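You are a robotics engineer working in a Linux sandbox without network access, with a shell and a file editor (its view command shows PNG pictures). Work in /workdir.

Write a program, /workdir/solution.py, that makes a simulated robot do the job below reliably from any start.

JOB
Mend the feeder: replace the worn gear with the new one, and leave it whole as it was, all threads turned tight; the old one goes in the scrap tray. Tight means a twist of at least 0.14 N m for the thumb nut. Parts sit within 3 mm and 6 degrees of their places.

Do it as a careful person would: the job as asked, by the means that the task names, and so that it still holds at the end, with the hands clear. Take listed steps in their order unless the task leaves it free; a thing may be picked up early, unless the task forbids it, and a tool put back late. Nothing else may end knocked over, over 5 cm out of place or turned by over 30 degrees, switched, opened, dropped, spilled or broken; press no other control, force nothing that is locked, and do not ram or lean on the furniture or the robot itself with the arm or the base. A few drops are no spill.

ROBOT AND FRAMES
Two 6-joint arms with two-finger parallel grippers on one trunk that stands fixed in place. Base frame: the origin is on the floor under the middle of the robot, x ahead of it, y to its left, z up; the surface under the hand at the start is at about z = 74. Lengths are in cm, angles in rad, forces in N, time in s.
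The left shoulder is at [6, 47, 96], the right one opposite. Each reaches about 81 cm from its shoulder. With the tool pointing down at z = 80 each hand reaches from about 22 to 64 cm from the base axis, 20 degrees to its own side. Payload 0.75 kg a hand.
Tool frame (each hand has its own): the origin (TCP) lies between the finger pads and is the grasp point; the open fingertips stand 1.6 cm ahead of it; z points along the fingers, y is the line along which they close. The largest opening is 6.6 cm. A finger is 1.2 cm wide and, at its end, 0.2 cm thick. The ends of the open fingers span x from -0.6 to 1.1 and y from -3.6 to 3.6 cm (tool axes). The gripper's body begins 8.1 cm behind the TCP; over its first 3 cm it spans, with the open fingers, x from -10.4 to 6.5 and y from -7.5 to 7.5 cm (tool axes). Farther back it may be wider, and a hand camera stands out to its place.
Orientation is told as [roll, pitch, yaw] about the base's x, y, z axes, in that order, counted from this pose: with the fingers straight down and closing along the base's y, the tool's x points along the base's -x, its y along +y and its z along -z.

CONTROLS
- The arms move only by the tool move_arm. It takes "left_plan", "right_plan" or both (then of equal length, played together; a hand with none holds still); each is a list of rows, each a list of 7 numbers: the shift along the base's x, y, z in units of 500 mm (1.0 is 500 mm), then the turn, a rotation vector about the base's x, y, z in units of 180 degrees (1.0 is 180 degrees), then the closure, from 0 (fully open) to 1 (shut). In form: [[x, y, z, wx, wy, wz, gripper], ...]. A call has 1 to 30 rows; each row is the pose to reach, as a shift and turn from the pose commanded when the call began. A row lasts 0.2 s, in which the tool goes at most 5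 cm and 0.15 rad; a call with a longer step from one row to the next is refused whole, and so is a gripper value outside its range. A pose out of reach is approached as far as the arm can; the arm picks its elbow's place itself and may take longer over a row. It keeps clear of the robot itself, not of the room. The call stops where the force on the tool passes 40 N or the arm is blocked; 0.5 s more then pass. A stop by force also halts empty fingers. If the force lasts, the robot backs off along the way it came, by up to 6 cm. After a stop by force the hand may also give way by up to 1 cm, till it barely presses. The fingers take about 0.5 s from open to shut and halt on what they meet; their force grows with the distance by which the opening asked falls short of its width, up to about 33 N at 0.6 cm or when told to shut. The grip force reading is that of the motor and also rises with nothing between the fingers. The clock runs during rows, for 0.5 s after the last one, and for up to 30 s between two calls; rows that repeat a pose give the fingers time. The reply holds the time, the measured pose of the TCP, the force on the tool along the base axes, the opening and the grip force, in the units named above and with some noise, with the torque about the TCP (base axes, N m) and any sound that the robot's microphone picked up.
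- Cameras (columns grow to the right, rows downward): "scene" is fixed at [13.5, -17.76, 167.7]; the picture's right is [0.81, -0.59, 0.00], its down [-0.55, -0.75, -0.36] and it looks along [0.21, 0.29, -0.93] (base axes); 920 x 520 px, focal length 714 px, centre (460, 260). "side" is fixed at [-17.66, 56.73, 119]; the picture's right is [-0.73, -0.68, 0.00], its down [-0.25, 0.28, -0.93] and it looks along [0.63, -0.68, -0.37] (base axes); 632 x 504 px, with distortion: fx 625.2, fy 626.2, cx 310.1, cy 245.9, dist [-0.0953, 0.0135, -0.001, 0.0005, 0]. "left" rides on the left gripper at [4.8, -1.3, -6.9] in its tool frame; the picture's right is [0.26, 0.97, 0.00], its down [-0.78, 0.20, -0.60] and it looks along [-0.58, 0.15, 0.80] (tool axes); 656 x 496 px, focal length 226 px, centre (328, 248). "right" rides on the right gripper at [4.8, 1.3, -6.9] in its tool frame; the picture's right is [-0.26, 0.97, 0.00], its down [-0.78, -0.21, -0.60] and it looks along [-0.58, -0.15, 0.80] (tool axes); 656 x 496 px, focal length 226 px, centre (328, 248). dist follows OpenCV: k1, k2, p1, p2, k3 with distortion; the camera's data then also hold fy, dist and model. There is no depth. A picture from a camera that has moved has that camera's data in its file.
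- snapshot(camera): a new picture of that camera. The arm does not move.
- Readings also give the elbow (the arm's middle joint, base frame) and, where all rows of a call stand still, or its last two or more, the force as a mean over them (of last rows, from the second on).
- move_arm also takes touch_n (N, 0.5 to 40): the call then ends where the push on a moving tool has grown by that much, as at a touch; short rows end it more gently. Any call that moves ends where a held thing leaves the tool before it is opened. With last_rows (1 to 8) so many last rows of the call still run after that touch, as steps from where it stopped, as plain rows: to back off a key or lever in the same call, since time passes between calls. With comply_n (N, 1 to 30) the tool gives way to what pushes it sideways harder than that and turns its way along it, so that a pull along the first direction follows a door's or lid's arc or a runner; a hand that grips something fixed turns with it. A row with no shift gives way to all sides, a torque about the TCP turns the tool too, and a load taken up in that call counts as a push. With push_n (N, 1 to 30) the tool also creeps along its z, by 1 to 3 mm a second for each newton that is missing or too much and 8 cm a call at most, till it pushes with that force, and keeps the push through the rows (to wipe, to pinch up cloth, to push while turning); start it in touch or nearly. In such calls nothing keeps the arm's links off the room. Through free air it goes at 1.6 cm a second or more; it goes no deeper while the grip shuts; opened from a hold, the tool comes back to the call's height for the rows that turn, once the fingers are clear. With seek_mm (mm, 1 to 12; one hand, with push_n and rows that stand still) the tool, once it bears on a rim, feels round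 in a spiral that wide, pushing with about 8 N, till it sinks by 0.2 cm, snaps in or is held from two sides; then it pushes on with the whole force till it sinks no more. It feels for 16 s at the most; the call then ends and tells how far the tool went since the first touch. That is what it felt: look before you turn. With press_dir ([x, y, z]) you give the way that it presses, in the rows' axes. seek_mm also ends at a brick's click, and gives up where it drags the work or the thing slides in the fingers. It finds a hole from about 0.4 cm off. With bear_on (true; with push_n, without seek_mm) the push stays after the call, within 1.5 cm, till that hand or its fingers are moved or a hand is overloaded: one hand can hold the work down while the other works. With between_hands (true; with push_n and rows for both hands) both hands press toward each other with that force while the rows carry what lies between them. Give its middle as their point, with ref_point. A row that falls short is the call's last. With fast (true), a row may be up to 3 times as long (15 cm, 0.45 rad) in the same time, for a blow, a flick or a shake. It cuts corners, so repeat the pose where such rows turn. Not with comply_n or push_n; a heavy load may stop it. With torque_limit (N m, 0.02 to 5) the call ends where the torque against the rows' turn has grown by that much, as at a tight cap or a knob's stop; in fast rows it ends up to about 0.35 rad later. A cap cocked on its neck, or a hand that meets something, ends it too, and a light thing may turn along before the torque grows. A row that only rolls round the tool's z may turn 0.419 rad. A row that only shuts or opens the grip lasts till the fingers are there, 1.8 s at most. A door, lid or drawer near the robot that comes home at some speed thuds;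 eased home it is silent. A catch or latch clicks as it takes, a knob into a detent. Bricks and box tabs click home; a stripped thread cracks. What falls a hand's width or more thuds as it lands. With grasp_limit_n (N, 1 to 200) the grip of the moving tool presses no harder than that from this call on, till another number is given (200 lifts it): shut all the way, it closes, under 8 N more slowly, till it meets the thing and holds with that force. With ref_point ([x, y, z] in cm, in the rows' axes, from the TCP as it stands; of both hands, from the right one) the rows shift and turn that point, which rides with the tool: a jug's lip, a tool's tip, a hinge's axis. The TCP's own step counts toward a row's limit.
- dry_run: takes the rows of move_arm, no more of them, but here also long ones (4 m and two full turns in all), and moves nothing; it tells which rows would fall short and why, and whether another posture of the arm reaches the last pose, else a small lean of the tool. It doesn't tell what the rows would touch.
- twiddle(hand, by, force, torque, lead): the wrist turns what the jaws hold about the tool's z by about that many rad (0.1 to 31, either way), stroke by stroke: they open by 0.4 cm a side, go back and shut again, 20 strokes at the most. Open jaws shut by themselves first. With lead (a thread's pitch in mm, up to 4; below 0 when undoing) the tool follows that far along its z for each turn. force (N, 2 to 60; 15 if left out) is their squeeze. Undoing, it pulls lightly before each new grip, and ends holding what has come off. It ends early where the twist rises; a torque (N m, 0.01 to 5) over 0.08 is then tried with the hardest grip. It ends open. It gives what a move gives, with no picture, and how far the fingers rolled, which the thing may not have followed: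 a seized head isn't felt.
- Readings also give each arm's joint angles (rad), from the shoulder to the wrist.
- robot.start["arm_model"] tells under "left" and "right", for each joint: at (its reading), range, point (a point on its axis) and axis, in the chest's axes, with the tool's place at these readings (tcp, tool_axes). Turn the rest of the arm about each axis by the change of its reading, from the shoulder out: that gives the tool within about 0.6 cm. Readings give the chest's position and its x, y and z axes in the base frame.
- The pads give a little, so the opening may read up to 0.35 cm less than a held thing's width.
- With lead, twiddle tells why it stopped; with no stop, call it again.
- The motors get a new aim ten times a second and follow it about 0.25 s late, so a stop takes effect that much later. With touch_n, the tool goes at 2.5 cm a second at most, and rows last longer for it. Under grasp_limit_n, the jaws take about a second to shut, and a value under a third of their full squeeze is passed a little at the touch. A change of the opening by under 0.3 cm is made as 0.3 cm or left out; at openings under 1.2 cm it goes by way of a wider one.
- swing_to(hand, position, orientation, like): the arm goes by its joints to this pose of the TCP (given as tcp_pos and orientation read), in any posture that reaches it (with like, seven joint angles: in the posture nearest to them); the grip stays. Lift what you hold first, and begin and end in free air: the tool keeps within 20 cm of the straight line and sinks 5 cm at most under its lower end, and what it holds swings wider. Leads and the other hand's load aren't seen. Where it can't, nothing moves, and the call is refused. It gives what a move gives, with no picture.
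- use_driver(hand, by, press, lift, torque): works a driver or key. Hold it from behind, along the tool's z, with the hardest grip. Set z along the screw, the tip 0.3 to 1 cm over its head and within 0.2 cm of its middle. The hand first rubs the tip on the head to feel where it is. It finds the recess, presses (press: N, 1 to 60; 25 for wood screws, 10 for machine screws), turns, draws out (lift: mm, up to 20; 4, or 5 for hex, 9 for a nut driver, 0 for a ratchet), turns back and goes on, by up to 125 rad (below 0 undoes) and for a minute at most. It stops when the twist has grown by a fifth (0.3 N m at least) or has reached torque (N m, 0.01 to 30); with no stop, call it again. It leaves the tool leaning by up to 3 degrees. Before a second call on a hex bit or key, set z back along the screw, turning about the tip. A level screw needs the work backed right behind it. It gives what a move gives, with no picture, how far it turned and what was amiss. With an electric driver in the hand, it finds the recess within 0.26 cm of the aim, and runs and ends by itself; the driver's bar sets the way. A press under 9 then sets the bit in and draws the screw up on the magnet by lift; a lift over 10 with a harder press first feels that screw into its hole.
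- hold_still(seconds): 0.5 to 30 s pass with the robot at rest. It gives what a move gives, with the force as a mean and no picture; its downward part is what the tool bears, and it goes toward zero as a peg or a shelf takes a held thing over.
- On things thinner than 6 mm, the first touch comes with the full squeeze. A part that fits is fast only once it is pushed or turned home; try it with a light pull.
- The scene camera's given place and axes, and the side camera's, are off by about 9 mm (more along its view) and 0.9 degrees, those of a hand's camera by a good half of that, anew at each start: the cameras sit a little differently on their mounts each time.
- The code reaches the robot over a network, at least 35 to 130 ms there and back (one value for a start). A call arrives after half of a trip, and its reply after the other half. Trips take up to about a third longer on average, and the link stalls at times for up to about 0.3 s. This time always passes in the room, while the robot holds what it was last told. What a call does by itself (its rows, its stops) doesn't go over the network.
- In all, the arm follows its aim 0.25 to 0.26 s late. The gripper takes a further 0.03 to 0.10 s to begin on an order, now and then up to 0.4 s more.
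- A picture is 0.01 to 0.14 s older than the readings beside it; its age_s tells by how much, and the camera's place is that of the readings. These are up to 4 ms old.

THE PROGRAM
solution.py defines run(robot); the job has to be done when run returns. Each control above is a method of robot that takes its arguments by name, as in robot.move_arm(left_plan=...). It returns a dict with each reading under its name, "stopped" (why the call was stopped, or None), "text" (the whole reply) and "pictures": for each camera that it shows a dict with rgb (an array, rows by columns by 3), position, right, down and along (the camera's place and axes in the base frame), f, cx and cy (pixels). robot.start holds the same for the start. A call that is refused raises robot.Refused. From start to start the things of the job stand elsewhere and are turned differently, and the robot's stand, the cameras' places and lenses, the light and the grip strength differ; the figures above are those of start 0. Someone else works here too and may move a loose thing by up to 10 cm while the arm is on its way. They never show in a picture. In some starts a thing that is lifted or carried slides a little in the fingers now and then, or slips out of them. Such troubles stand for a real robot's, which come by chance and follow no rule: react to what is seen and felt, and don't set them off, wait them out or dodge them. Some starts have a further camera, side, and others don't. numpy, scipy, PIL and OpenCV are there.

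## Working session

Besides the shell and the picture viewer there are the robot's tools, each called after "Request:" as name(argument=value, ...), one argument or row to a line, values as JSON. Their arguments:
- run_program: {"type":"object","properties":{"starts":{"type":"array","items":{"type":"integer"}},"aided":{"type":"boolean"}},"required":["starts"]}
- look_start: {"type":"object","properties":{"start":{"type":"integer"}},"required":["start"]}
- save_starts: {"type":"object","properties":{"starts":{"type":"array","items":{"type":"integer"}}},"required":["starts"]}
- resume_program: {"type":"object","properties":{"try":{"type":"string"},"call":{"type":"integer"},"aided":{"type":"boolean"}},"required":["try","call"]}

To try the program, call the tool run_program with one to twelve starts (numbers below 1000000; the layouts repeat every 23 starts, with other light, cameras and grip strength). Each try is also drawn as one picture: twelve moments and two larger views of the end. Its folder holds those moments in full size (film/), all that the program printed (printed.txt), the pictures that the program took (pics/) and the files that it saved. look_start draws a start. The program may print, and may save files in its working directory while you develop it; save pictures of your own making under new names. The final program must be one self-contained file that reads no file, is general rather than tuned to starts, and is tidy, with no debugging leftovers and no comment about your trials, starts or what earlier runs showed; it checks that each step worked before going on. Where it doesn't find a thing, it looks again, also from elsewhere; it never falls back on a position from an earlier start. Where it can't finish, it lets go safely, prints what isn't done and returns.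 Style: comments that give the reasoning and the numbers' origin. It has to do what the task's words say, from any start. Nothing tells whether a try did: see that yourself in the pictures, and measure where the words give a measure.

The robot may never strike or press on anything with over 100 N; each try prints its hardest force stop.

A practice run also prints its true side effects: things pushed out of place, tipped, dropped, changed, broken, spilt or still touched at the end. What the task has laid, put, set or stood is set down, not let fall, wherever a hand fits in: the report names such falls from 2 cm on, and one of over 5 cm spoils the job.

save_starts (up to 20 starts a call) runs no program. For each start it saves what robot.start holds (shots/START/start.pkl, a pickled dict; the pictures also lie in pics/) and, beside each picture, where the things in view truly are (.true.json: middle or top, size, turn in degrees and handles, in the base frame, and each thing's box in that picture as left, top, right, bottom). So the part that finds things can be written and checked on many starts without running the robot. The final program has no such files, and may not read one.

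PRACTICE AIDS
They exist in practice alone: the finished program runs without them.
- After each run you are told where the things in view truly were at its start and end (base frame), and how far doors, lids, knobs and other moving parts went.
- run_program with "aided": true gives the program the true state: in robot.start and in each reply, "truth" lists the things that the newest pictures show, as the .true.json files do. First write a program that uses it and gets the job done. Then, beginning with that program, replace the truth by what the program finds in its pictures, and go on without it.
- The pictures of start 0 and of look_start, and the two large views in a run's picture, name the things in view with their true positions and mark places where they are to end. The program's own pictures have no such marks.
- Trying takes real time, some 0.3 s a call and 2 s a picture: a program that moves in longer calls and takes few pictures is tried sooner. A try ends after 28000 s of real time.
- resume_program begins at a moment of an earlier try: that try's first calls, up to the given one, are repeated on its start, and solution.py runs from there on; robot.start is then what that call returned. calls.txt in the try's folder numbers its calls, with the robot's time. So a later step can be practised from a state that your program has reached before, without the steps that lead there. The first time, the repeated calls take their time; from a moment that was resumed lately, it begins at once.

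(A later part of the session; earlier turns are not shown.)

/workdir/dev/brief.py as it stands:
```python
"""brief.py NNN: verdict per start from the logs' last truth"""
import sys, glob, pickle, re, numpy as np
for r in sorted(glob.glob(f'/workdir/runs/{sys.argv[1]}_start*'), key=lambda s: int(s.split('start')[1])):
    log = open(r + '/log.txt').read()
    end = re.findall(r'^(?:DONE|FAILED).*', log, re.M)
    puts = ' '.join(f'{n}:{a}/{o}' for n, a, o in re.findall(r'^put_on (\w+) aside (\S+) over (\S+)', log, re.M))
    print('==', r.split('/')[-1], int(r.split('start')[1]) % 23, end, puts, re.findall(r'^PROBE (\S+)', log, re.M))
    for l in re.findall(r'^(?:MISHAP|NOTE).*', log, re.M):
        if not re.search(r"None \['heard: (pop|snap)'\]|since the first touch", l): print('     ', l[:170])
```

Request:
run_program(
  starts=[1025,1026,1027,1028,1029,1030,1031,1032,1033,1034,1018,1019],
  aided=true,
)

```text
start 1025: the program ran to its end; ended at 748 s after 661 calls; force stops 0; side effects: none; picture: runs/024_start1025/film.png
truly, at the start (base frame, cm): new gear middle [28.9, 1.9, 75.4], turned -96.0 degrees; feeder cover middle [41.0, -5.0, 81.6], turned -90.0 degrees; thumb nut middle [41.0, -8.3, 82.7], turned -90.0 degrees; feed wheel middle [41.0, -5.0, 83.2], turned -90.0 degrees; worn gear middle [41.0, -5.0, 80.0], turned -90.0 degrees; scrap tray top [41.9, 7.6, 74.4], turned -66.0 degrees; blue fuse middle [37.5, 25.2, 75.8], turned -90.0 degrees; scrap tray middle [41.9, 7.6, 75.1], turned -66.0 degrees; terminal block middle [43.0, 25.2, 75.8], turned -90.0 degrees; spares dish middle [28.9, 1.9, 74.6], turned -96.0 degrees; red fuse middle [37.5, 30.8, 75.8], turned -90.0 degrees; module stand middle [43.0, 28.0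, 74.7], turned -90.0 degrees; terminal block middle [43.0, 30.8, 75.8], turned -90.0 degrees; memory card middle [48.5, 28.0, 76.2], turned -90.0 degrees; feeder leaflet middle [65.1, -8.6, 87.3], turned -90.0 degrees; fan bridge middle [27.0, 49.0, 74.7], turned -87.0 degrees
truly, at the end (base frame, cm): new gear middle [41.0, -5.0, 80.0], turned -97.0 degrees; feeder cover middle [41.1, -5.0, 81.6], turned -90.0 degrees; thumb nut middle [41.0, -8.3, 82.7], turned 34.0 degrees; feed wheel middle [41.0, -5.0, 83.2], turned -76.0 degrees; worn gear middle [42.0, 7.7, 75.4], turned -1.0 degrees; scrap tray top [42.0, 7.6, 74.4], turned -66.0 degrees; fan bridge middle [27.0, 49.0, 74.7], turned -87.0 degrees; red fuse middle [37.5, 30.8, 75.8], turned -90.0 degrees; printer controller middle [43.5, 49.0, 76.5], turned -90.0 degrees; terminal block middle [43.0, 30.8, 75.8], turned -90.0 degrees; blue fuse middle [37.5, 25.2, 75.8], turned -90.0 degrees; module stand middle [43.0, 28.0, 74.7], turned -90.0 degrees; terminal block middle [43.0, 25.2, 75.8], turned -90.0 degrees; memory card middle [48.5, 28.0, 76.2], turned -90.0 degrees; antistatic pad middle [44.0, 69.0, 74.3], turned -90.0 degrees
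Trying again: the feed wheel slipped out of the fingers.

start 1026: the program ran to its end; ended at 621 s after 613 calls; force stops 0; side effects: none; picture: runs/024_start1026/film.png
truly, at the start (base frame, cm): new gear middle [27.8, 19.8, 75.4], turned -103.0 degrees; feeder cover middle [36.0, 10.0, 81.6], turned -90.0 degrees; thumb nut middle [36.0, 6.7, 82.7], turned -90.0 degrees; feed wheel middle [36.0, 10.0, 83.2], turned -90.0 degrees; worn gear middle [36.0, 10.0, 80.0], turned -90.0 degrees; scrap tray top [37.1, -6.3, 74.4], turned -55.0 degrees; spares dish middle [27.8, 19.8, 74.6], turned -103.0 degrees; scrap tray middle [37.1, -6.3, 75.1], turned -55.0 degrees; blue fuse middle [32.5, 40.2, 75.8], turned -90.0 degrees; feeder leaflet middle [59.0, 15.4, 87.3], turned -87.0 degrees; terminal block middle [38.0, 40.2, 75.8], turned -90.0 degrees; memory card middle [43.5, 43.0, 76.2], turned -90.0 degrees; module stand middle [38.0, 43.0, 74.7], turned -90.0 degrees; red fuse middle [32.5, 45.8, 75.8], turned -90.0 degrees; terminal block middle [38.0, 45.8, 75.8], turned -90.0 degrees
truly, at the end (base frame, cm): new gear middle [36.0, 10.0, 80.0], turned -104.0 degrees; feeder cover middle [36.0, 10.0, 81.6], turned -90.0 degrees; thumb nut middle [36.0, 6.7, 82.7], turned -177.0 degrees; feed wheel middle [36.0, 10.0, 83.2], turned -90.0 degrees; worn gear middle [36.5, -5.3, 75.4], turned -60.0 degrees; scrap tray top [37.2, -6.4, 74.4], turned -55.0 degrees; blue fuse middle [32.5, 40.2, 75.8], turned -90.0 degrees; red fuse middle [32.5, 45.8, 75.8], turned -90.0 degrees; terminal block middle [38.0, 40.2, 75.8], turned -90.0 degrees; terminal block middle [38.0, 45.8, 75.8], turned -90.0 degrees; module stand middle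 [38.0, 43.0, 74.7], turned -90.0 degrees; memory card middle [43.5, 43.0, 76.2], turned -90.0 degrees; spares dish middle [27.8, 19.8, 74.6], turned -103.0 degrees; fan bridge middle [22.0, 64.0, 74.7], turned -87.0 degrees; printer controller middle [38.5, 64.0, 76.5], turned -90.0 degrees; feeder leaflet middle [59.0, 15.4, 87.3], turned -87.0 degrees

start 1027: the program ran to its end; ended at 528 s after 453 calls; force stops 0; side effects: none; picture: runs/024_start1027/film.png
truly, at the start (base frame, cm): new gear middle [28.1, 27.2, 75.4], turned -78.0 degrees; feeder cover middle [41.0, 15.0, 81.6], turned -90.0 degrees; thumb nut middle [41.0, 11.7, 82.7], turned -90.0 degrees; feed wheel middle [41.0, 15.0, 83.2], turned -90.0 degrees; worn gear middle [41.0, 15.0, 80.0], turned -90.0 degrees; scrap tray top [36.5, -1.5, 74.4], turned -64.0 degrees; scrap tray middle [36.5, -1.5, 75.1], turned -64.0 degrees; blue fuse middle [37.5, 45.2, 75.8], turned -90.0 degrees; terminal block middle [43.0, 45.2, 75.8], turned -90.0 degrees; red fuse middle [37.5, 50.8, 75.8], turned -90.0 degrees; terminal block middle [43.0, 50.8, 75.8], turned -90.0 degrees; memory card middle [48.5, 48.0, 76.2], turned -90.0 degrees; module stand middle [43.0, 48.0, 74.7], turned -90.0 degrees; spares dish middle [28.1, 27.2, 74.6], turned -78.0 degrees; feeder leaflet middle [63.6, 17.1, 87.3], turned -82.0 degrees; printer controller middle [43.5, 69.0, 76.5], turned -90.0 degrees
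truly, at the end (base frame, cm): new gear middle [41.0, 15.0, 80.0], turned -78.0 degrees; feeder cover middle [41.1, 15.0, 81.6], turned -90.0 degrees; thumb nut middle [40.3, 27.8, 74.7], turned 177.0 degrees; feed wheel middle [31.4, 13.8, 74.8], turned -84.0 degrees; worn gear middle [36.5, -1.5, 75.4], turned -90.0 degrees; scrap tray top [36.5, -1.5, 74.4], turned -64.0 degrees; memory card middle [48.5, 48.0, 76.2], turned -90.0 degrees; controller leaflet middle [68.3, 68.5, 87.3], turned -66.0 degrees; feeder leaflet middle [61.3, 19.0, 87.3], turned -76.0 degrees; terminal block middle [43.0, 45.2, 75.8], turned -90.0 degrees; terminal block middle [43.0, 50.8, 75.8], turned -90.0 degrees; module stand middle [43.0, 48.0, 74.7], turned -90.0 degrees; blue fuse middle [37.5, 45.2, 75.8], turned -90.0 degrees; red fuse middle [37.5, 50.8, 75.8], turned -90.0 degrees; printer controller middle [43.5, 69.0, 76.5], turned -90.0 degrees
Trying again: the new gear slipped out of the fingers.
Trying again: the thumb nut is not where it was.
Trying again: the thumb nut is not where it was.
Trying again: the thumb nut is not where it was.
Trying again: the thumb nut is not where it was.
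Not finished: the thumb nut is not to be seen.

start 1028: the program ran to its end; ended at 752 s after 680 calls; force stops 0; side effects: none; picture: runs/024_start1028/film.png
truly, at the start (base frame, cm): new gear middle [41.0, 13.2, 75.4], turned -97.0 degrees; feeder cover middle [46.0, -5.0, 81.6], turned -90.0 degrees; thumb nut middle [46.0, -8.3, 82.7], turned -90.0 degrees; feed wheel middle [46.0, -5.0, 83.2], turned -90.0 degrees; worn gear middle [46.0, -5.0, 80.0], turned -90.0 degrees; scrap tray top [36.5, -4.7, 74.4], turned -72.0 degrees; spares dish middle [41.0, 13.2, 74.6], turned -97.0 degrees; blue fuse middle [42.5, 25.2, 75.8], turned -90.0 degrees; scrap tray middle [36.5, -4.7, 75.1], turned -72.0 degrees; terminal block middle [48.0, 25.2, 75.8], turned -90.0 degrees; red fuse middle [42.5, 30.8, 75.8], turned -90.0 degrees; terminal block middle [48.0, 30.8, 75.8], turned -90.0 degrees; module stand middle [48.0, 28.0, 74.7], turned -90.0 degrees; memory card middle [53.5, 28.0, 76.2], turned -90.0 degrees; feeder leaflet middle [67.7, -7.6, 87.3], turned -76.0 degrees; fan bridge middle [32.0, 49.0, 74.7], turned -87.0 degrees
truly, at the end (base frame, cm): new gear middle [46.0, -5.0, 80.0], turned -99.0 degrees; feeder cover middle [46.1, -5.0, 81.6], turned -90.0 degrees; thumb nut middle [46.0, -8.3, 82.7], turned 73.0 degrees; feed wheel middle [46.0, -5.0, 83.2], turned -91.0 degrees; worn gear middle [36.5, -4.5, 75.4], turned -150.0 degrees; scrap tray top [36.5, -4.7, 74.4], turned -72.0 degrees; fan bridge middle [32.0, 49.0, 74.7], turned -87.0 degrees; red fuse middle [42.5, 30.8, 75.8], turned -90.0 degrees; printer controller middle [48.5, 49.0, 76.5], turned -90.0 degrees; blue fuse middle [42.5, 25.2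, 75.8], turned -90.0 degrees; terminal block middle [48.0, 30.8, 75.8], turned -90.0 degrees; module stand middle [48.0, 28.0, 74.7], turned -90.0 degrees; terminal block middle [48.0, 25.2, 75.8], turned -90.0 degrees; memory card middle [53.5, 28.0, 76.2], turned -90.0 degrees; antistatic pad middle [49.0, 69.0, 74.3], turned -90.0 degrees; spares dish middle [41.0, 13.2, 74.6], turned -97.0 degrees

start 1029: the program ran to its end; ended at 630 s after 592 calls; force stops 0; side effects: none; picture: runs/024_start1029/film.png
truly, at the start (base frame, cm): new gear middle [32.7, 19.2, 75.4], turned -60.0 degrees; feeder cover middle [41.0, 10.0, 81.6], turned -90.0 degrees; thumb nut middle [41.0, 6.7, 82.7], turned -90.0 degrees; feed wheel middle [41.0, 10.0, 83.2], turned -90.0 degrees; worn gear middle [41.0, 10.0, 80.0], turned -90.0 degrees; scrap tray top [45.5, -1.1, 74.4], turned -65.0 degrees; scrap tray middle [45.5, -1.1, 75.1], turned -65.0 degrees; spares dish middle [32.7, 19.2, 74.6], turned -60.0 degrees; blue fuse middle [37.5, 40.2, 75.8], turned -90.0 degrees; terminal block middle [43.0, 40.2, 75.8], turned -90.0 degrees; feeder leaflet middle [66.4, 12.4, 87.3], turned -90.0 degrees; red fuse middle [37.5, 45.8, 75.8], turned -90.0 degrees; terminal block middle [43.0, 45.8, 75.8], turned -90.0 degrees; memory card middle [48.5, 43.0, 76.2], turned -90.0 degrees; module stand middle [43.0, 43.0, 74.7], turned -90.0 degrees
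truly, at the end (base frame, cm): new gear middle [41.0, 10.0, 80.0], turned -60.0 degrees; feeder cover middle [41.0, 10.0, 81.6], turned -90.0 degrees; thumb nut middle [41.0, 6.7, 82.7], turned -164.0 degrees; feed wheel middle [41.0, 10.0, 83.2], turned -90.0 degrees; worn gear middle [44.7, -0.1, 75.4], turned 105.0 degrees; scrap tray top [45.6, -1.1, 74.4], turned -65.0 degrees; red fuse middle [37.5, 45.8, 75.8], turned -90.0 degrees; blue fuse middle [37.5, 40.2, 75.8], turned -90.0 degrees; terminal block middle [43.0, 45.8, 75.8], turned -90.0 degrees; terminal block middle [43.0, 40.2, 75.8], turned -90.0 degrees; module stand middle [43.0, 43.0, 74.7], turned -90.0 degrees; fan bridge middle [27.0, 64.0, 74.7], turned -87.0 degrees; memory card middle [48.5, 43.0, 76.2], turned -90.0 degrees; printer controller middle [43.5, 64.0, 76.5], turned -90.0 degrees; spares dish middle [32.7, 19.2, 74.6], turned -60.0 degrees; stepper driver middle [38.5, 81.6, 75.7], turned -86.0 degrees

start 1030: the program ran to its end; ended at 676 s after 673 calls; force stops 0; side effects: none; picture: runs/024_start1030/film.png
truly, at the start (base frame, cm): new gear middle [44.9, 24.4, 75.4], turned -72.0 degrees; feeder cover middle [46.0, 10.0, 81.6], turned -90.0 degrees; thumb nut middle [46.0, 6.7, 82.7], turned -90.0 degrees; feed wheel middle [46.0, 10.0, 83.2], turned -90.0 degrees; worn gear middle [46.0, 10.0, 80.0], turned -90.0 degrees; scrap tray top [49.6, -5.3, 74.4], turned -122.0 degrees; spares dish middle [44.9, 24.4, 74.6], turned -72.0 degrees; blue fuse middle [42.5, 40.2, 75.8], turned -90.0 degrees; terminal block middle [48.0, 40.2, 75.8], turned -90.0 degrees; scrap tray middle [49.6, -5.3, 75.1], turned -122.0 degrees; memory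 card middle [53.5, 43.0, 76.2], turned -90.0 degrees; red fuse middle [42.5, 45.8, 75.8], turned -90.0 degrees; terminal block middle [48.0, 45.8, 75.8], turned -90.0 degrees; module stand middle [48.0, 43.0, 74.7], turned -90.0 degrees; feeder leaflet middle [70.7, 17.4, 87.3], turned -87.0 degrees; printer controller middle [48.5, 64.0, 76.5], turned -90.0 degrees
truly, at the end (base frame, cm): new gear middle [46.0, 10.0, 80.0], turned -72.0 degrees; feeder cover middle [46.0, 10.0, 81.6], turned -90.0 degrees; thumb nut middle [46.0, 6.7, 82.7], turned 164.0 degrees; feed wheel middle [46.0, 10.0, 83.2], turned -75.0 degrees; worn gear middle [49.0, -5.7, 75.4], turned -97.0 degrees; scrap tray top [49.7, -5.3, 74.4], turned -122.0 degrees; red fuse middle [42.5, 45.8, 75.8], turned -90.0 degrees; blue fuse middle [42.5, 40.2, 75.8], turned -90.0 degrees; terminal block middle [48.0, 45.8, 75.8], turned -90.0 degrees; terminal block middle [48.0, 40.2, 75.8], turned -90.0 degrees; fan bridge middle [32.0, 64.0, 74.7], turned -87.0 degrees; module stand middle [48.0, 43.0, 74.7], turned -90.0 degrees; memory card middle [53.5, 43.0, 76.2], turned -90.0 degrees; spares dish middle [44.8, 24.4, 74.6], turned -72.0 degrees; printer controller middle [48.5, 64.0, 76.5], turned -90.0 degrees

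start 1031: the program ran to its end; ended at 651 s after 609 calls; force stops 0; side effects: none; picture: runs/024_start1031/film.png
truly, at the start (base frame, cm): new gear middle [35.1, 22.7, 75.4], turned -53.0 degrees; feeder cover middle [46.0, 10.0, 81.6], turned -90.0 degrees; thumb nut middle [46.0, 6.7, 82.7], turned -90.0 degrees; feed wheel middle [46.0, 10.0, 83.2], turned -90.0 degrees; worn gear middle [46.0, 10.0, 80.0], turned -90.0 degrees; scrap tray top [33.5, 7.7, 74.4], turned 58.0 degrees; scrap tray middle [33.5, 7.7, 75.1], turned 58.0 degrees; blue fuse middle [42.5, 40.2, 75.8], turned -90.0 degrees; terminal block middle [48.0, 40.2, 75.8], turned -90.0 degrees; red fuse middle [42.5, 45.8, 75.8], turned -90.0 degrees; terminal block middle [48.0, 45.8, 75.8], turned -90.0 degrees; spares dish middle [35.1, 22.7, 74.6], turned -53.0 degrees; module stand middle [48.0, 43.0, 74.7], turned -90.0 degrees; memory card middle [53.5, 43.0, 76.2], turned -90.0 degrees; feeder leaflet middle [64.0, 9.2, 87.3], turned -92.0 degrees
truly, at the end (base frame, cm): new gear middle [46.0, 10.0, 80.0], turned -54.0 degrees; feeder cover middle [46.1, 9.9, 81.6], turned -90.0 degrees; thumb nut middle [46.0, 6.7, 82.7], turned -148.0 degrees; feed wheel middle [46.0, 10.0, 83.2], turned -87.0 degrees; worn gear middle [33.6, 7.6, 75.4], turned -90.0 degrees; scrap tray top [33.5, 7.7, 74.4], turned 58.0 degrees; red fuse middle [42.5, 45.8, 75.8], turned -90.0 degrees; blue fuse middle [42.5, 40.2, 75.8], turned -90.0 degrees; terminal block middle [48.0, 45.8, 75.8], turned -90.0 degrees; terminal block middle [48.0, 40.2, 75.8], turned -90.0 degrees; module stand middle [48.0, 43.0, 74.7], turned -90.0 degrees; memory card middle [53.5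, 43.0, 76.2], turned -90.0 degrees; spares dish middle [35.1, 22.7, 74.6], turned -53.0 degrees; printer controller middle [48.5, 64.0, 76.5], turned -90.0 degrees

start 1032: the program ran to its end; ended at 994 s after 1009 calls; force stops 3, the hardest at 41 N; side effects: none; picture: runs/024_start1032/film.png
truly, at the start (base frame, cm): new gear middle [35.3, 14.2, 75.4], turned -120.0 degrees; feeder cover middle [46.0, 10.0, 81.6], turned -90.0 degrees; thumb nut middle [46.0, 6.7, 82.7], turned -90.0 degrees; feed wheel middle [46.0, 10.0, 83.2], turned -90.0 degrees; worn gear middle [46.0, 10.0, 80.0], turned -90.0 degrees; scrap tray top [51.8, -1.9, 74.4], turned -93.0 degrees; scrap tray middle [51.8, -1.9, 75.1], turned -93.0 degrees; spares dish middle [35.3, 14.2, 74.6], turned -120.0 degrees; blue fuse middle [42.5, 40.2, 75.8], turned -90.0 degrees; terminal block middle [48.0, 40.2, 75.8], turned -90.0 degrees; feeder leaflet middle [68.6, 2.8, 87.3], turned -91.0 degrees; red fuse middle [42.5, 45.8, 75.8], turned -90.0 degrees; module stand middle [48.0, 43.0, 74.7], turned -90.0 degrees; terminal block middle [48.0, 45.8, 75.8], turned -90.0 degrees; memory card middle [53.5, 43.0, 76.2], turned -90.0 degrees
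truly, at the end (base frame, cm): new gear middle [46.0, 10.0, 80.0], turned -120.0 degrees; feeder cover middle [46.0, 10.0, 81.6], turned -89.0 degrees; thumb nut middle [46.0, 6.7, 82.7], turned -179.0 degrees; feed wheel middle [46.0, 10.0, 83.2], turned -95.0 degrees; worn gear middle [51.1, -2.4, 75.4], turned -96.0 degrees; scrap tray top [51.8, -1.9, 74.4], turned -93.0 degrees; spares dish middle [35.3, 14.2, 74.6], turned -120.0 degrees; scrap tray middle [51.8, -1.9, 75.1], turned -93.0 degrees; feeder leaflet middle [68.6, 2.8, 87.3], turned -91.0 degrees; terminal block middle [48.0, 40.2, 75.8], turned -90.0 degrees; blue fuse middle [42.5, 40.2, 75.8], turned -90.0 degrees; module stand middle [48.0, 43.0, 74.7], turned -90.0 degrees; memory card middle [53.5, 43.0, 76.2], turned -90.0 degrees; terminal block middle [48.0, 45.8, 75.8], turned -90.0 degrees; red fuse middle [42.5, 45.8, 75.8], turned -90.0 degrees
Trying again: the thumb nut has given way when tried.
Trying again: the feed wheel was not heard to snap on.
Trying again: the feed wheel was not heard to snap on.
Trying again: the feed wheel was not heard to snap on.
Trying again: the feed wheel was not heard to snap on.
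Trying again: the feed wheel was not heard to snap on.
Trying again: the feed wheel was not heard to snap on.
Trying again: the feed wheel was not heard to snap on.
Trying again: the feed wheel was not heard to snap on.
Not finished: all tries to fasten the feed wheel have failed.

start 1033: the program ran to its end; ended at 314 s after 256 calls; force stops 0; side effects: ff worn is still touched; ff worn was dropped, not set down; picture: runs/024_start1033/film.png
truly, at the start (base frame, cm): new gear middle [45.1, 16.6, 75.4], turned -121.0 degrees; feeder cover middle [46.0, 5.0, 81.6], turned -90.0 degrees; thumb nut middle [46.0, 1.7, 82.7], turned -90.0 degrees; feed wheel middle [46.0, 5.0, 83.2], turned -90.0 degrees; worn gear middle [46.0, 5.0, 80.0], turned -90.0 degrees; scrap tray top [32.7, -4.5, 74.4], turned -102.0 degrees; scrap tray middle [32.7, -4.5, 75.1], turned -102.0 degrees; spares dish middle [45.1, 16.6, 74.6], turned -121.0 degrees; blue fuse middle [42.5, 35.2, 75.8], turned -90.0 degrees; terminal block middle [48.0, 35.2, 75.8], turned -90.0 degrees; red fuse middle [42.5, 40.8, 75.8], turned -90.0 degrees; feeder leaflet middle [67.9, -0.1, 87.3], turned -95.0 degrees; module stand middle [48.0, 38.0, 74.7], turned -90.0 degrees; terminal block middle [48.0, 40.8, 75.8], turned -90.0 degrees; memory card middle [53.5, 38.0, 76.2], turned -90.0 degrees
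truly, at the end (base frame, cm): new gear middle [45.1, 16.6, 75.4], turned -121.0 degrees; feeder cover middle [33.4, 23.2, 74.4], turned -89.0 degrees; thumb nut middle [34.5, 14.4, 74.7], turned -153.0 degrees; feed wheel middle [33.5, 8.1, 74.8], turned -80.0 degrees; worn gear middle [12.2, 3.2, 15.0], turned -129.0 degrees; scrap tray top [32.7, -4.5, 74.4], turned -102.0 degrees; scrap tray middle [32.7, -4.5, 75.1], turned -102.0 degrees; spares dish middle [45.1, 16.6, 74.6], turned -121.0 degrees; feeder leaflet middle [67.9, -0.1, 87.3], turned -95.0 degrees; blue fuse middle [42.5, 35.2, 75.8], turned -90.0 degrees; terminal block middle [48.0, 35.2, 75.8], turned -90.0 degrees; module stand middle [48.0, 38.0, 74.7], turned -90.0 degrees
Trying again: the worn gear slipped out of the fingers.
Not finished: the worn gear is not to be seen.

start 1034: the program ran to its end; ended at 666 s after 638 calls; force stops 0; side effects: none; picture: runs/024_start1034/film.png
truly, at the start (base frame, cm): new gear middle [33.4, 16.1, 75.4], turned -73.0 degrees; feeder cover middle [46.0, 10.0, 81.6], turned -90.0 degrees; thumb nut middle [46.0, 6.7, 82.7], turned -90.0 degrees; feed wheel middle [46.0, 10.0, 83.2], turned -90.0 degrees; worn gear middle [46.0, 10.0, 80.0], turned -90.0 degrees; scrap tray top [50.2, -1.9, 74.4], turned 55.0 degrees; blue fuse middle [42.5, 40.2, 75.8], turned -90.0 degrees; terminal block middle [48.0, 40.2, 75.8], turned -90.0 degrees; red fuse middle [42.5, 45.8, 75.8], turned -90.0 degrees; terminal block middle [48.0, 45.8, 75.8], turned -90.0 degrees; module stand middle [48.0, 43.0, 74.7], turned -90.0 degrees; memory card middle [53.5, 43.0, 76.2], turned -90.0 degrees; spares dish middle [33.4, 16.1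, 74.6], turned -73.0 degrees; scrap tray middle [50.2, -1.9, 75.1], turned 55.0 degrees; feeder leaflet middle [71.4, 14.5, 87.3], turned -89.0 degrees
truly, at the end (base frame, cm): new gear middle [46.0, 10.0, 80.0], turned -73.0 degrees; feeder cover middle [46.0, 10.0, 81.6], turned -90.0 degrees; thumb nut middle [46.0, 6.7, 82.7], turned -176.0 degrees; feed wheel middle [46.0, 10.0, 83.2], turned -90.0 degrees; worn gear middle [49.3, -0.9, 75.4], turned 164.0 degrees; scrap tray top [50.3, -2.0, 74.4], turned 55.0 degrees; blue fuse middle [42.5, 40.2, 75.8], turned -90.0 degrees; red fuse middle [42.5, 45.8, 75.8], turned -90.0 degrees; terminal block middle [48.0, 40.2, 75.8], turned -90.0 degrees; terminal block middle [48.0, 45.8, 75.8], turned -90.0 degrees; module stand middle [48.0, 43.0, 74.7], turned -90.0 degrees; fan bridge middle [32.0, 64.0, 74.7], turned -87.0 degrees; memory card middle [53.5, 43.0, 76.2], turned -90.0 degrees; spares dish middle [33.3, 16.1, 74.6], turned -73.0 degrees; printer controller middle [48.5, 64.0, 76.5], turned -90.0 degrees

start 1018: the program ran to its end; ended at 776 s after 719 calls; force stops 0; side effects: none; picture: runs/024_start1018/film.png
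truly, at the start (base frame, cm): new gear middle [31.1, 19.7, 75.4], turned -78.0 degrees; feeder cover middle [46.0, 10.0, 81.6], turned -90.0 degrees; thumb nut middle [46.0, 6.7, 82.7], turned -90.0 degrees; feed wheel middle [46.0, 10.0, 83.2], turned -90.0 degrees; worn gear middle [46.0, 10.0, 80.0], turned -90.0 degrees; scrap tray top [44.4, -4.7, 74.4], turned -63.0 degrees; scrap tray middle [44.4, -4.7, 75.1], turned -63.0 degrees; blue fuse middle [42.5, 40.2, 75.8], turned -90.0 degrees; spares dish middle [31.1, 19.7, 74.6], turned -78.0 degrees; terminal block middle [48.0, 40.2, 75.8], turned -90.0 degrees; red fuse middle [42.5, 45.8, 75.8], turned -90.0 degrees; terminal block middle [48.0, 45.8, 75.8], turned -90.0 degrees; module stand middle [48.0, 43.0, 74.7], turned -90.0 degrees; memory card middle [53.5, 43.0, 76.2], turned -90.0 degrees; feeder leaflet middle [71.9, 10.8, 87.3], turned -89.0 degrees
truly, at the end (base frame, cm): new gear middle [46.0, 10.0, 80.0], turned -76.0 degrees; feeder cover middle [46.0, 10.0, 81.6], turned -90.0 degrees; thumb nut middle [46.0, 6.7, 82.7], turned 72.0 degrees; feed wheel middle [46.0, 10.0, 83.2], turned -75.0 degrees; worn gear middle [44.5, -4.8, 75.4], turned -179.0 degrees; scrap tray top [44.4, -4.6, 74.4], turned -63.0 degrees; red fuse middle [42.5, 45.8, 75.8], turned -90.0 degrees; blue fuse middle [42.5, 40.2, 75.8], turned -90.0 degrees; terminal block middle [48.0, 45.8, 75.8], turned -90.0 degrees; terminal block middle [48.0, 40.2, 75.8], turned -90.0 degrees; fan bridge middle [32.0, 64.0, 74.7], turned -87.0 degrees; module stand middle [48.0, 43.0, 74.7], turned -90.0 degrees; memory card middle [53.5, 43.0, 76.2], turned -90.0 degrees; spares dish middle [31.1, 19.7, 74.6],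 turned -78.0 degrees; printer controller middle [48.5, 64.0, 76.5], turned -90.0 degrees
Trying again: the cover slipped out of the fingers.
Trying again: the worn gear is not where it was.

start 1019: the program ran to its end; ended at 822 s after 747 calls; force stops 0; side effects: none; picture: runs/024_start1019/film.png
truly, at the start (base frame, cm): new gear middle [36.7, 10.0, 75.4], turned -57.0 degrees; feeder cover middle [46.0, -5.0, 81.6], turned -90.0 degrees; thumb nut middle [46.0, -8.3, 82.7], turned -90.0 degrees; feed wheel middle [46.0, -5.0, 83.2], turned -90.0 degrees; worn gear middle [46.0, -5.0, 80.0], turned -90.0 degrees; scrap tray top [41.6, -19.6, 74.4], turned 142.0 degrees; scrap tray middle [41.6, -19.6, 75.1], turned 142.0 degrees; spares dish middle [36.7, 10.0, 74.6], turned -57.0 degrees; blue fuse middle [42.5, 25.2, 75.8], turned -90.0 degrees; terminal block middle [48.0, 25.2, 75.8], turned -90.0 degrees; red fuse middle [42.5, 30.8, 75.8], turned -90.0 degrees; feeder leaflet middle [66.2, -10.9, 87.3], turned -92.0 degrees; terminal block middle [48.0, 30.8, 75.8], turned -90.0 degrees; module stand middle [48.0, 28.0, 74.7], turned -90.0 degrees; memory card middle [53.5, 28.0, 76.2], turned -90.0 degrees
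truly, at the end (base frame, cm): new gear middle [46.0, -5.0, 80.0], turned -58.0 degrees; feeder cover middle [46.0, -5.0, 81.6], turned -91.0 degrees; thumb nut middle [46.0, -8.3, 82.7], turned 91.0 degrees; feed wheel middle [46.0, -5.0, 83.2], turned -92.0 degrees; worn gear middle [41.5, -19.4, 75.4], turned -91.0 degrees; scrap tray top [41.6, -19.6, 74.4], turned 142.0 degrees; fan bridge middle [32.0, 49.0, 74.7], turned -87.0 degrees; red fuse middle [42.5, 30.8, 75.8], turned -90.0 degrees; printer controller middle [48.5, 49.0, 76.5], turned -90.0 degrees; terminal block middle [48.0, 30.8, 75.8], turned -90.0 degrees; blue fuse middle [42.5, 25.2, 75.8], turned -90.0 degrees; stepper driver middle [43.5, 66.6, 75.7], turned -86.0 degrees; module stand middle [48.0, 28.0, 74.7], turned -90.0 degrees; terminal block middle [48.0, 25.2, 75.8], turned -90.0 degrees; scrap tray middle [41.6, -19.6, 75.1], turned 142.0 degrees; stepper driver middle [48.9, 66.6, 75.7], turned -98.0 degrees
Trying again: the cover slipped out of the fingers.
Trying again: the thumb nut has given way when tried.
```

```bash
cd /workdir; python3 dev/brief.py 024 | cut -c1-260; for s in 1025 1027 1033 1018 1019; do echo "=== $s"; grep -B7 -A12 "^MISHAP.*slipped" runs/024_start$s/log.txt | grep -v "^fixed\|^held\|^PIC" | cut -c1-150; done
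```

```text
== 024_start1018 6 ['DONE #719'] new:0.09/-0.11 cover:0.07/-0.04 nut:0.05/-0.10 wheel:0.03/-0.05 ['0.22']
      NOTE 186 left stopped in row 12 (left hand): the held thing left the tool; the commanded pose is now the measured one ['stopped in row 12 (left hand): the held thing left
      MISHAP the cover slipped out of the fingers #186
      MISHAP the worn gear is not where it was #254
== 024_start1019 7 ['DONE #747'] new:0.08/0.05 cover:0.02/0.04 nut:0.03/-0.05 wheel:0.02/0.00 ['0.12', '0.19']
      NOTE 378 right stopped in row 6 (right hand): the held thing left the tool; the commanded pose is now the measured one ['stopped in row 6 (right hand): the held thing lef
      MISHAP the cover slipped out of the fingers #378
      MISHAP the thumb nut has given way when tried #635
== 024_start1025 13 ['DONE #661'] new:0.07/-0.00 cover:0.07/0.03 nut:0.10/-0.06 wheel:0.19/-0.28 ['0.30']
      NOTE 39 right stopped in row 1 (right hand): the held thing left the tool; the commanded pose is now the measured one ['stopped in row 1 (right hand): the held thing left
      MISHAP the feed wheel slipped out of the fingers #39
== 024_start1026 14 ['DONE #613'] new:0.18/4.34 new:0.11/-0.16 cover:0.06/-0.09 nut:0.07/-0.13 wheel:0.03/0.00 ['0.15']
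== 024_start1027 15 ['FAILED the thumb nut is not to be seen'] new:0.05/-0.01 cover:0.16/2.01 cover:0.08/-0.05 []
      NOTE 257 left stopped in row 5 (left hand): the held thing left the tool; the commanded pose is now the measured one ['stopped in row 5 (left hand): the held thing left t
      MISHAP the new gear slipped out of the fingers #257
      MISHAP the thumb nut is not where it was #379
      MISHAP the thumb nut is not where it was #395
      MISHAP the thumb nut is not where it was #416
      MISHAP the thumb nut is not where it was #435
== 024_start1028 16 ['DONE #680'] new:0.13/0.17 cover:0.07/0.07 nut:0.08/-0.01 wheel:0.08/-0.03 ['0.18']
== 024_start1029 17 ['DONE #592'] new:0.06/-0.12 cover:0.09/-0.01 nut:0.09/-0.04 wheel:0.10/0.86 wheel:0.04/0.06 ['0.23']
== 024_start1030 18 ['DONE #673'] new:0.10/-0.09 cover:0.02/-0.03 nut:0.05/-0.03 wheel:0.03/-0.01 ['0.29']
== 024_start1031 19 ['DONE #609'] new:0.10/0.01 cover:0.06/-0.01 nut:0.02/0.01 wheel:0.04/0.81 wheel:0.06/0.17 ['0.31']
== 024_start1032 20 ['FAILED all tries to fasten the feed wheel have failed'] new:0.11/-0.09 cover:0.05/-0.03 nut:0.10/-0.08 wheel:0.05/0.09 ['0.13', '0.21']
      MISHAP the thumb nut has given way when tried #591
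      MISHAP the feed wheel was not heard to snap on #738
      MISHAP the feed wheel was not heard to snap on #774
      NOTE 809 left stopped in row 1 (left hand): the force on the tool passed its limit at 41 N (the readings are from after the stop); the commanded pose is now the measured 
      MISHAP the feed wheel was not heard to snap on #811
      NOTE 844 left stopped in row 1 (left hand): the force on the tool passed its limit at 40 N (the readings are from after the stop); the commanded pose is now the measured 
      MISHAP the feed wheel was not heard to snap on #846
      MISHAP the feed wheel was not heard to snap on #886
      MISHAP the feed wheel was not heard to snap on #924
      NOTE 960 left stopped in row 1 (left hand): the force on the tool passed its limit at 40 N (the readings are from after the stop); the commanded pose is now the measured 
      MISHAP the feed wheel was not heard to snap on #962
      MISHAP the feed wheel was not heard to snap on #1001
== 024_start1033 21 ['FAILED the worn gear is not to be seen']  []
      NOTE 240 left stopped in row 5 (left hand): the held thing left the tool; the commanded pose is now the measured one ['heard: thud', 'stopped in row 5 (left hand): the he
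      MISHAP the worn gear slipped out of the fingers #240
== 024_start1034 22 ['DONE #638'] new:0.11/-0.09 cover:0.08/-0.03 nut:0.05/-0.10 wheel:0.11/0.82 wheel:0.03/0.04 ['0.16']
=== 1025
   step #36 p [ 0.08  0.05 10.36] off [0.07 0.05] lean [-0.1  0.2] B -3.3 F [-2  0] tw 0.05 w 3.08 q2 1.01 lead [ -1 -43  -4   3  -8  -2]
lay wheel [-11.56  -3.21   0.  ] -0.12 room 5.22
      TRUE wheel [-11.4  -3.4  -0. ] est-true [0.07 0.23 2.65] yaw -74.00 tilt 0 est tilt 0.83
NOTE 39 right stopped in row 1 (right hand): the held thing left the tool; the commanded pose is now the measured one ['stopped in row 1 (right hand):
MISHAP the feed wheel slipped out of the fingers #39
   step #41 p [-11.14  -3.3    3.8 ] off [0.07 0.13] lean [-0.6 -1.2] B -3.8 F [2 2] tw 0.05 w 4.33 q2 1.67 lead [  1 -18  -2   0   1   1]
MOVE find wheel #43
sight wheel ['0.85 [-11.58  -3.41]', '0.85 [-11.58  -3.41]', '0.40 [-14.42  10.12]', '0.40 [-9.05  9.53]', '0.16 [ 2.54 36.44]']
      TRUE wheel [-11.4  -3.4  -0. ] est-true [-0.18 -0.01 -0.  ] yaw -74.00 tilt 0 est tilt 0.00
MOVE take off nut #46
   step #51 p [ 0.29 -3.25 12.41] off [0.29 0.05] lean [-0.9 -0.7] B 2.8 F [ 0 -1] tw 0.07 w 3.24 q2 1.18 lead [  4 -10  -4   3  -5   6]
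   step #52 p [ 0.2  -3.28 11.94] off [0.21 0.02] lean [-0.9 -0.7] B 2.0 F [2 1] tw 0.07 w 3.24 q2 1.19 lead [ 5 -8 -6  5  1  6]
   step #53 p [ 0.08 -3.23 11.52] off [0.09 0.07] lean [-0.5 -0.6] B 2.3 F [1 0] tw 0.07 w 3.24 q2 1.19 lead [  4 -10   1   4  -5   5]
   step #54 p [ 0.04 -3.27 11.03] off [0.05 0.03] lean [-0.5 -0.7] B 1.6 F [0 0] tw 0.03 w 3.24 q2 1.20 lead [ 4 -8 -3  4 -1  5]
=== 1027
   step #251 p [-12.99  12.15   1.69] off [-0.17  0.14] lean [ 0.2 -0.1] B 2.4 F [-3  1] tw -0.00 w 2.88 q2 2.32 lead [-3 -6 -5  1 -8 -8]
   step #252 p [-12.9   12.1    1.67] off [-0.08  0.09] lean [ 0.1 -0. ] B 1.9 F [-1  1] tw 0.12 w 2.88 q2 2.31 lead [-4 -6 -5  5 -9 -9]
   step #253 p [-12.71  11.88   1.64] off [ 0.11 -0.12] lean [-0.5  0.6] B 2.0 F [-1  1] tw 0.03 w 2.88 q2 2.32 lead [-3 -6 -6  1  3 -5]
   step #254 p [-12.76  11.89   1.62] off [ 0.05 -0.11] lean [-0.3  0.6] B 0.4 F [ 0 -1] tw -0.02 w 2.88 q2 2.32 lead [-3 -6 -5 -4  4  2]
shut #255 p [-12.83  11.87   1.64] off [-0.01 -0.13] lean [-0.2  0.6] B 0.7 F [ 0 -1] tw 0.03 w 1.47 q2 2.32 lead [-3 -6 -5 -7  2  8]
   step #256 p [-12.55  12.22   1.33] off [ 0.27 -0.04] lean [-0.9  0.2] B -4.6 F [ 2 -2] tw 0.04 w 1.47 q2 2.32 lead [ -3 -19  -6   5   1  -7]
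NOTE 257 left stopped in row 5 (left hand): the held thing left the tool; the commanded pose is now the measured one ['stopped in row 5 (left hand): t
MISHAP the new gear slipped out of the fingers #257
   step #259 p [-11.3   10.68  13.81] off [-0.12  0.01] lean [-2.1  2.1] B -3.9 F [0 1] tw 0.02 w 2.82 q2 2.17 lead [ -1 -15  -4  -1  -4  -1]
MOVE find new #261
sight new ['0.87 [-13.69  12.04]', '0.87 [-13.69  12.04]', '0.43 [-14.11  11.16]', '0.28 [-8.72  9.56]']
      TRUE new [-13.9   11.9    0.41] est-true [ 0.14  0.03 -0.01] yaw -78.00 tilt 0 est tilt 0.01
MOVE put on new #264
stance new yaw -90.19 lean 0.00 room 5.61 cost 0.00
spot new 0.97 0.95 75 [-13.87  11.89   0.48] moved [-0.11 -0.04  0.08]
      TRUE new [-13.9   11.9    0.41] est-true [ 0.03 -0.01  0.07] yaw -78.00 tilt 0 est tilt 0.24
   step #269 p [-13.7   11.63   5.43] off [ 0.17 -0.01] lean [-0.6  0.4] B 1.8 F [ 2 -1] tw -0.05 w 2.82 q2 2.32 lead [ 3 -1 -2  8 -1 -7]
=== 1033
   step #235 p [-0.06  0.02  8.09] off [0.01 0.02] lean [ 0.5 -0.1] B -7.3 F [ 5 -4] tw 0.06 w 1.48 q2 0.67 lead [  3 -44 -16   4  14  -1]
   step #236 p [-0.04  0.04  8.47] off [0.03 0.04] lean [ 0.6 -0.1] B -6.5 F [ 4 -4] tw 0.03 w 1.48 q2 0.65 lead [  3 -47 -13   4  12  -1]
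   step #237 p [-0.05  0.03  9.08] off [0.01 0.03] lean [ 0.6 -0.1] B -5.5 F [ 3 -2] tw 0.05 w 1.48 q2 0.64 lead [  3 -46  -9   5   7  -2]
   step #238 p [-0.23  0.17  9.49] off [-0.16  0.17] lean [ 1.1 -0.4] B -5.0 F [ 5 -4] tw 0.04 w 1.48 q2 0.63 lead [  4 -47  -9   3  -3   0]
   step #239 p [-0.1   0.04 10.5 ] off [-0.03  0.04] lean [ 0.7 -0.1] B -2.7 F [-4  4] tw 0.01 w 1.48 q2 0.60 lead [  4 -40  -4   4 -10   0]
stance worn yaw -90.06 lean 0.03 room 2.03 cost 0.00
NOTE 240 left stopped in row 5 (left hand): the held thing left the tool; the commanded pose is now the measured one ['heard: thud', 'stopped in row 5
MISHAP the worn gear slipped out of the fingers #240
   step #242 p [-5.91 -4.53 13.15] off [0.08 0.06] lean [0.5 0. ] B -3.5 F [ 0 -1] tw -0.05 w 2.58 q2 0.63 lead [  0 -29   3   1   1   1]
   step #243 p [-5.93 -4.65 13.67] off [ 0.07 -0.05] lean [0.4 0.5] B -2.7 F [-1  0] tw -0.01 w 2.58 q2 0.63 lead [  0 -25   0   1   5   1]
MOVE find worn #245
sight worn ['0.45 [-6.2   9.12]', '0.44 [0.34 7.38]', '0.44 [0.34 7.38]', '0.35 [-4.71 15.5 ]', '0.33 [-23.06 -13.9 ]']
sight worn ['0.35 [-5.06 11.05]', '0.34 [-5.22 10.94]', '0.34 [-17.13  -4.43]', '0.33 [-2.81 14.86]', '0.25 [-3.69 30.2 ]']
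sight worn ['0.42 [  7.79 -30.22]', '0.34 [1.75 9.63]', '0.28 [0.16 7.1 ]', '0.26 [-2.12  6.27]', '0.21 [12.12  5.27]']
=== 1018
   step #181 p [ 0.03 -0.02  8.17] off [-0.01 -0.02] lean [ 0.1 -0.3] B -4.5 F [ 2 -1] tw -0.03 w 3.34 q2 0.95 lead [  2 -46  -8  -1  -6  -3]
   step #182 p [ 0.03 -0.04  8.8 ] off [-0.   -0.04] lean [-0.  0.] B -4.9 F [ 5 -3] tw 0.03 w 3.34 q2 0.95 lead [  3 -39 -16  -4   1  -2]
   step #183 p [ 0.07 -0.06  9.31] off [ 0.04 -0.06] lean [-0.2  0. ] B -4.7 F [ 6 -5] tw 0.06 w 3.34 q2 0.95 lead [  2 -38 -15  -3   2  -2]
   step #184 p [ 0.13 -0.05  9.73] off [ 0.09 -0.05] lean [-0.4  0.1] B -3.9 F [ 5 -4] tw 0.07 w 3.34 q2 0.95 lead [  3 -35 -21  -2  12  -1]
   step #185 p [ 0.03  0.03 10.35] off [-0.    0.03] lean [-0.5  0.1] B -4.4 F [ 6 -5] tw 0.07 w 3.34 q2 0.95 lead [  2 -27 -31   0  17  -2]
lay cover [-0.02 15.62  0.  ] 0.14 room 10.00
NOTE 186 left stopped in row 12 (left hand): the held thing left the tool; the commanded pose is now the measured one ['stopped in row 12 (left hand):
MISHAP the cover slipped out of the fingers #186
   step #188 p [ 0.33 15.32  4.4 ] off [ 0.22 -0.1 ] lean [-1.3  0.6] B -4.2 F [ 3 -1] tw -0.01 w 4.79 q2 1.58 lead [  1 -18   1  -4  -2   3]
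MOVE find cover #190
sight cover ['0.94 [ 1.09 15.59]', '0.39 [ 1.37 19.61]', '0.15 [ 0.8  44.97]']
      TRUE cover [ 1.  15.5  0. ] est-true [ 0.09  0.09 -0.  ] yaw -94.00 tilt 0 est tilt 0.00
MOVE scrap worn #193
   step #198 p [ 0.01 -0.22  9.31] off [0.01 0.03] lean [-0.3  0.2] B 2.3 F [-1  0] tw 0.05 w 2.58 q2 0.96 lead [  1  -4 -11   1   0  -4]
   step #199 p [ 0.12 -0.33  8.81] off [ 0.12 -0.08] lean [-0.4  0.3] B 1.4 F [ 0 -1] tw 0.07 w 2.58 q2 0.96 lead [ 1 -8 -3  1 -1 -5]
   step #200 p [ 0.1  -0.3   8.32] off [ 0.1  -0.05] lean [-0.4  0.3] B 3.2 F [ 1 -2] tw 0.03 w 2.58 q2 0.97 lead [ 1 -6 -7  2  5 -6]
   step #201 p [-0.07 -0.26  7.81] off [-0.08 -0.01] lean [0.1 0.1] B 2.7 F [ 1 -1] tw 0.09 w 2.58 q2 0.98 lead [ 0 -9 -4  0 -1  0]
=== 1019
   step #372 p [-15.74  -9.43   0.64] off [-0.13 -0.25] lean [0.4 0.1] B 2.2 F [-3 -4] tw -0.05 w 4.76 q2 1.90 lead [ 2 -7 -8  2 -9 -4]
   step #373 p [-15.55  -9.09   0.45] off [0.05 0.08] lean [ 0.  -0.7] B 3.2 F [-1 -2] tw -0.05 w 4.76 q2 1.89 lead [  3  -4 -10  -1   0   1]
   step #374 p [-15.63  -9.24   0.08] off [-0.03 -0.06] lean [ 0.2 -0.4] B 2.0 F [-2 -4] tw 0.06 w 4.76 q2 1.90 lead [  3  -5 -11  -1  -1   0]
shut #375 p [-15.71  -9.18   0.08] off [-0.1  0. ] lean [ 0.4 -0.5] B 2.6 F [-2 -4] tw -0.04 w 3.33 q2 1.89 lead [ 3 -6 -9 -7 -4  6]
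   step #376 p [-15.45  -8.68   0.64] off [0.25 0.24] lean [-0.3 -0.5] B -4.3 F [4 4] tw 0.10 w 3.33 q2 1.89 lead [  1 -28  -8   2   5  -1]
   step #377 p [-15.38  -8.61   1.11] off [0.33 0.32] lean [-0.5 -0.9] B -4.8 F [4 5] tw 0.02 w 3.33 q2 1.89 lead [  3 -26  -5   1   7   2]
NOTE 378 right stopped in row 6 (right hand): the held thing left the tool; the commanded pose is now the measured one ['stopped in row 6 (right hand)
MISHAP the cover slipped out of the fingers #378
   step #380 p [-13.54  -7.73  12.81] off [0.03 0.07] lean [-1.2 -2.1] B -4.1 F [1 3] tw -0.03 w 4.78 q2 1.74 lead [ -1 -15  -5   2   3  -2]
MOVE find cover #382
sight cover ['0.92 [-12.12  -9.19]', '0.37 [-15.77 -10.8 ]']
      TRUE cover [-12.2  -9.5   0. ] est-true [ 0.08  0.31 -0.  ] yaw -156.00 tilt 0 est tilt 0.02
MOVE put on cover #385
stance cover yaw -157.05 lean 0.00 room 0.52 cost 7.03
spot cover 1.00 0.96 152 [-12.31  -9.13  -0.07] moved [-0.2   0.06 -0.07]
      TRUE cover [-12.2  -9.5   0. ] est-true [-0.11  0.37 -0.07] yaw -156.00 tilt 0 est tilt 0.16
   step #391 p [-12.29  -9.37   3.72] off [ 0.26 -0.14] lean [-0.2 -0.1] B 2.9 F [ 0 -3] tw 0.03 w 4.78 q2 1.80 lead [ 4 -5 -9  8 -3 -4]
```

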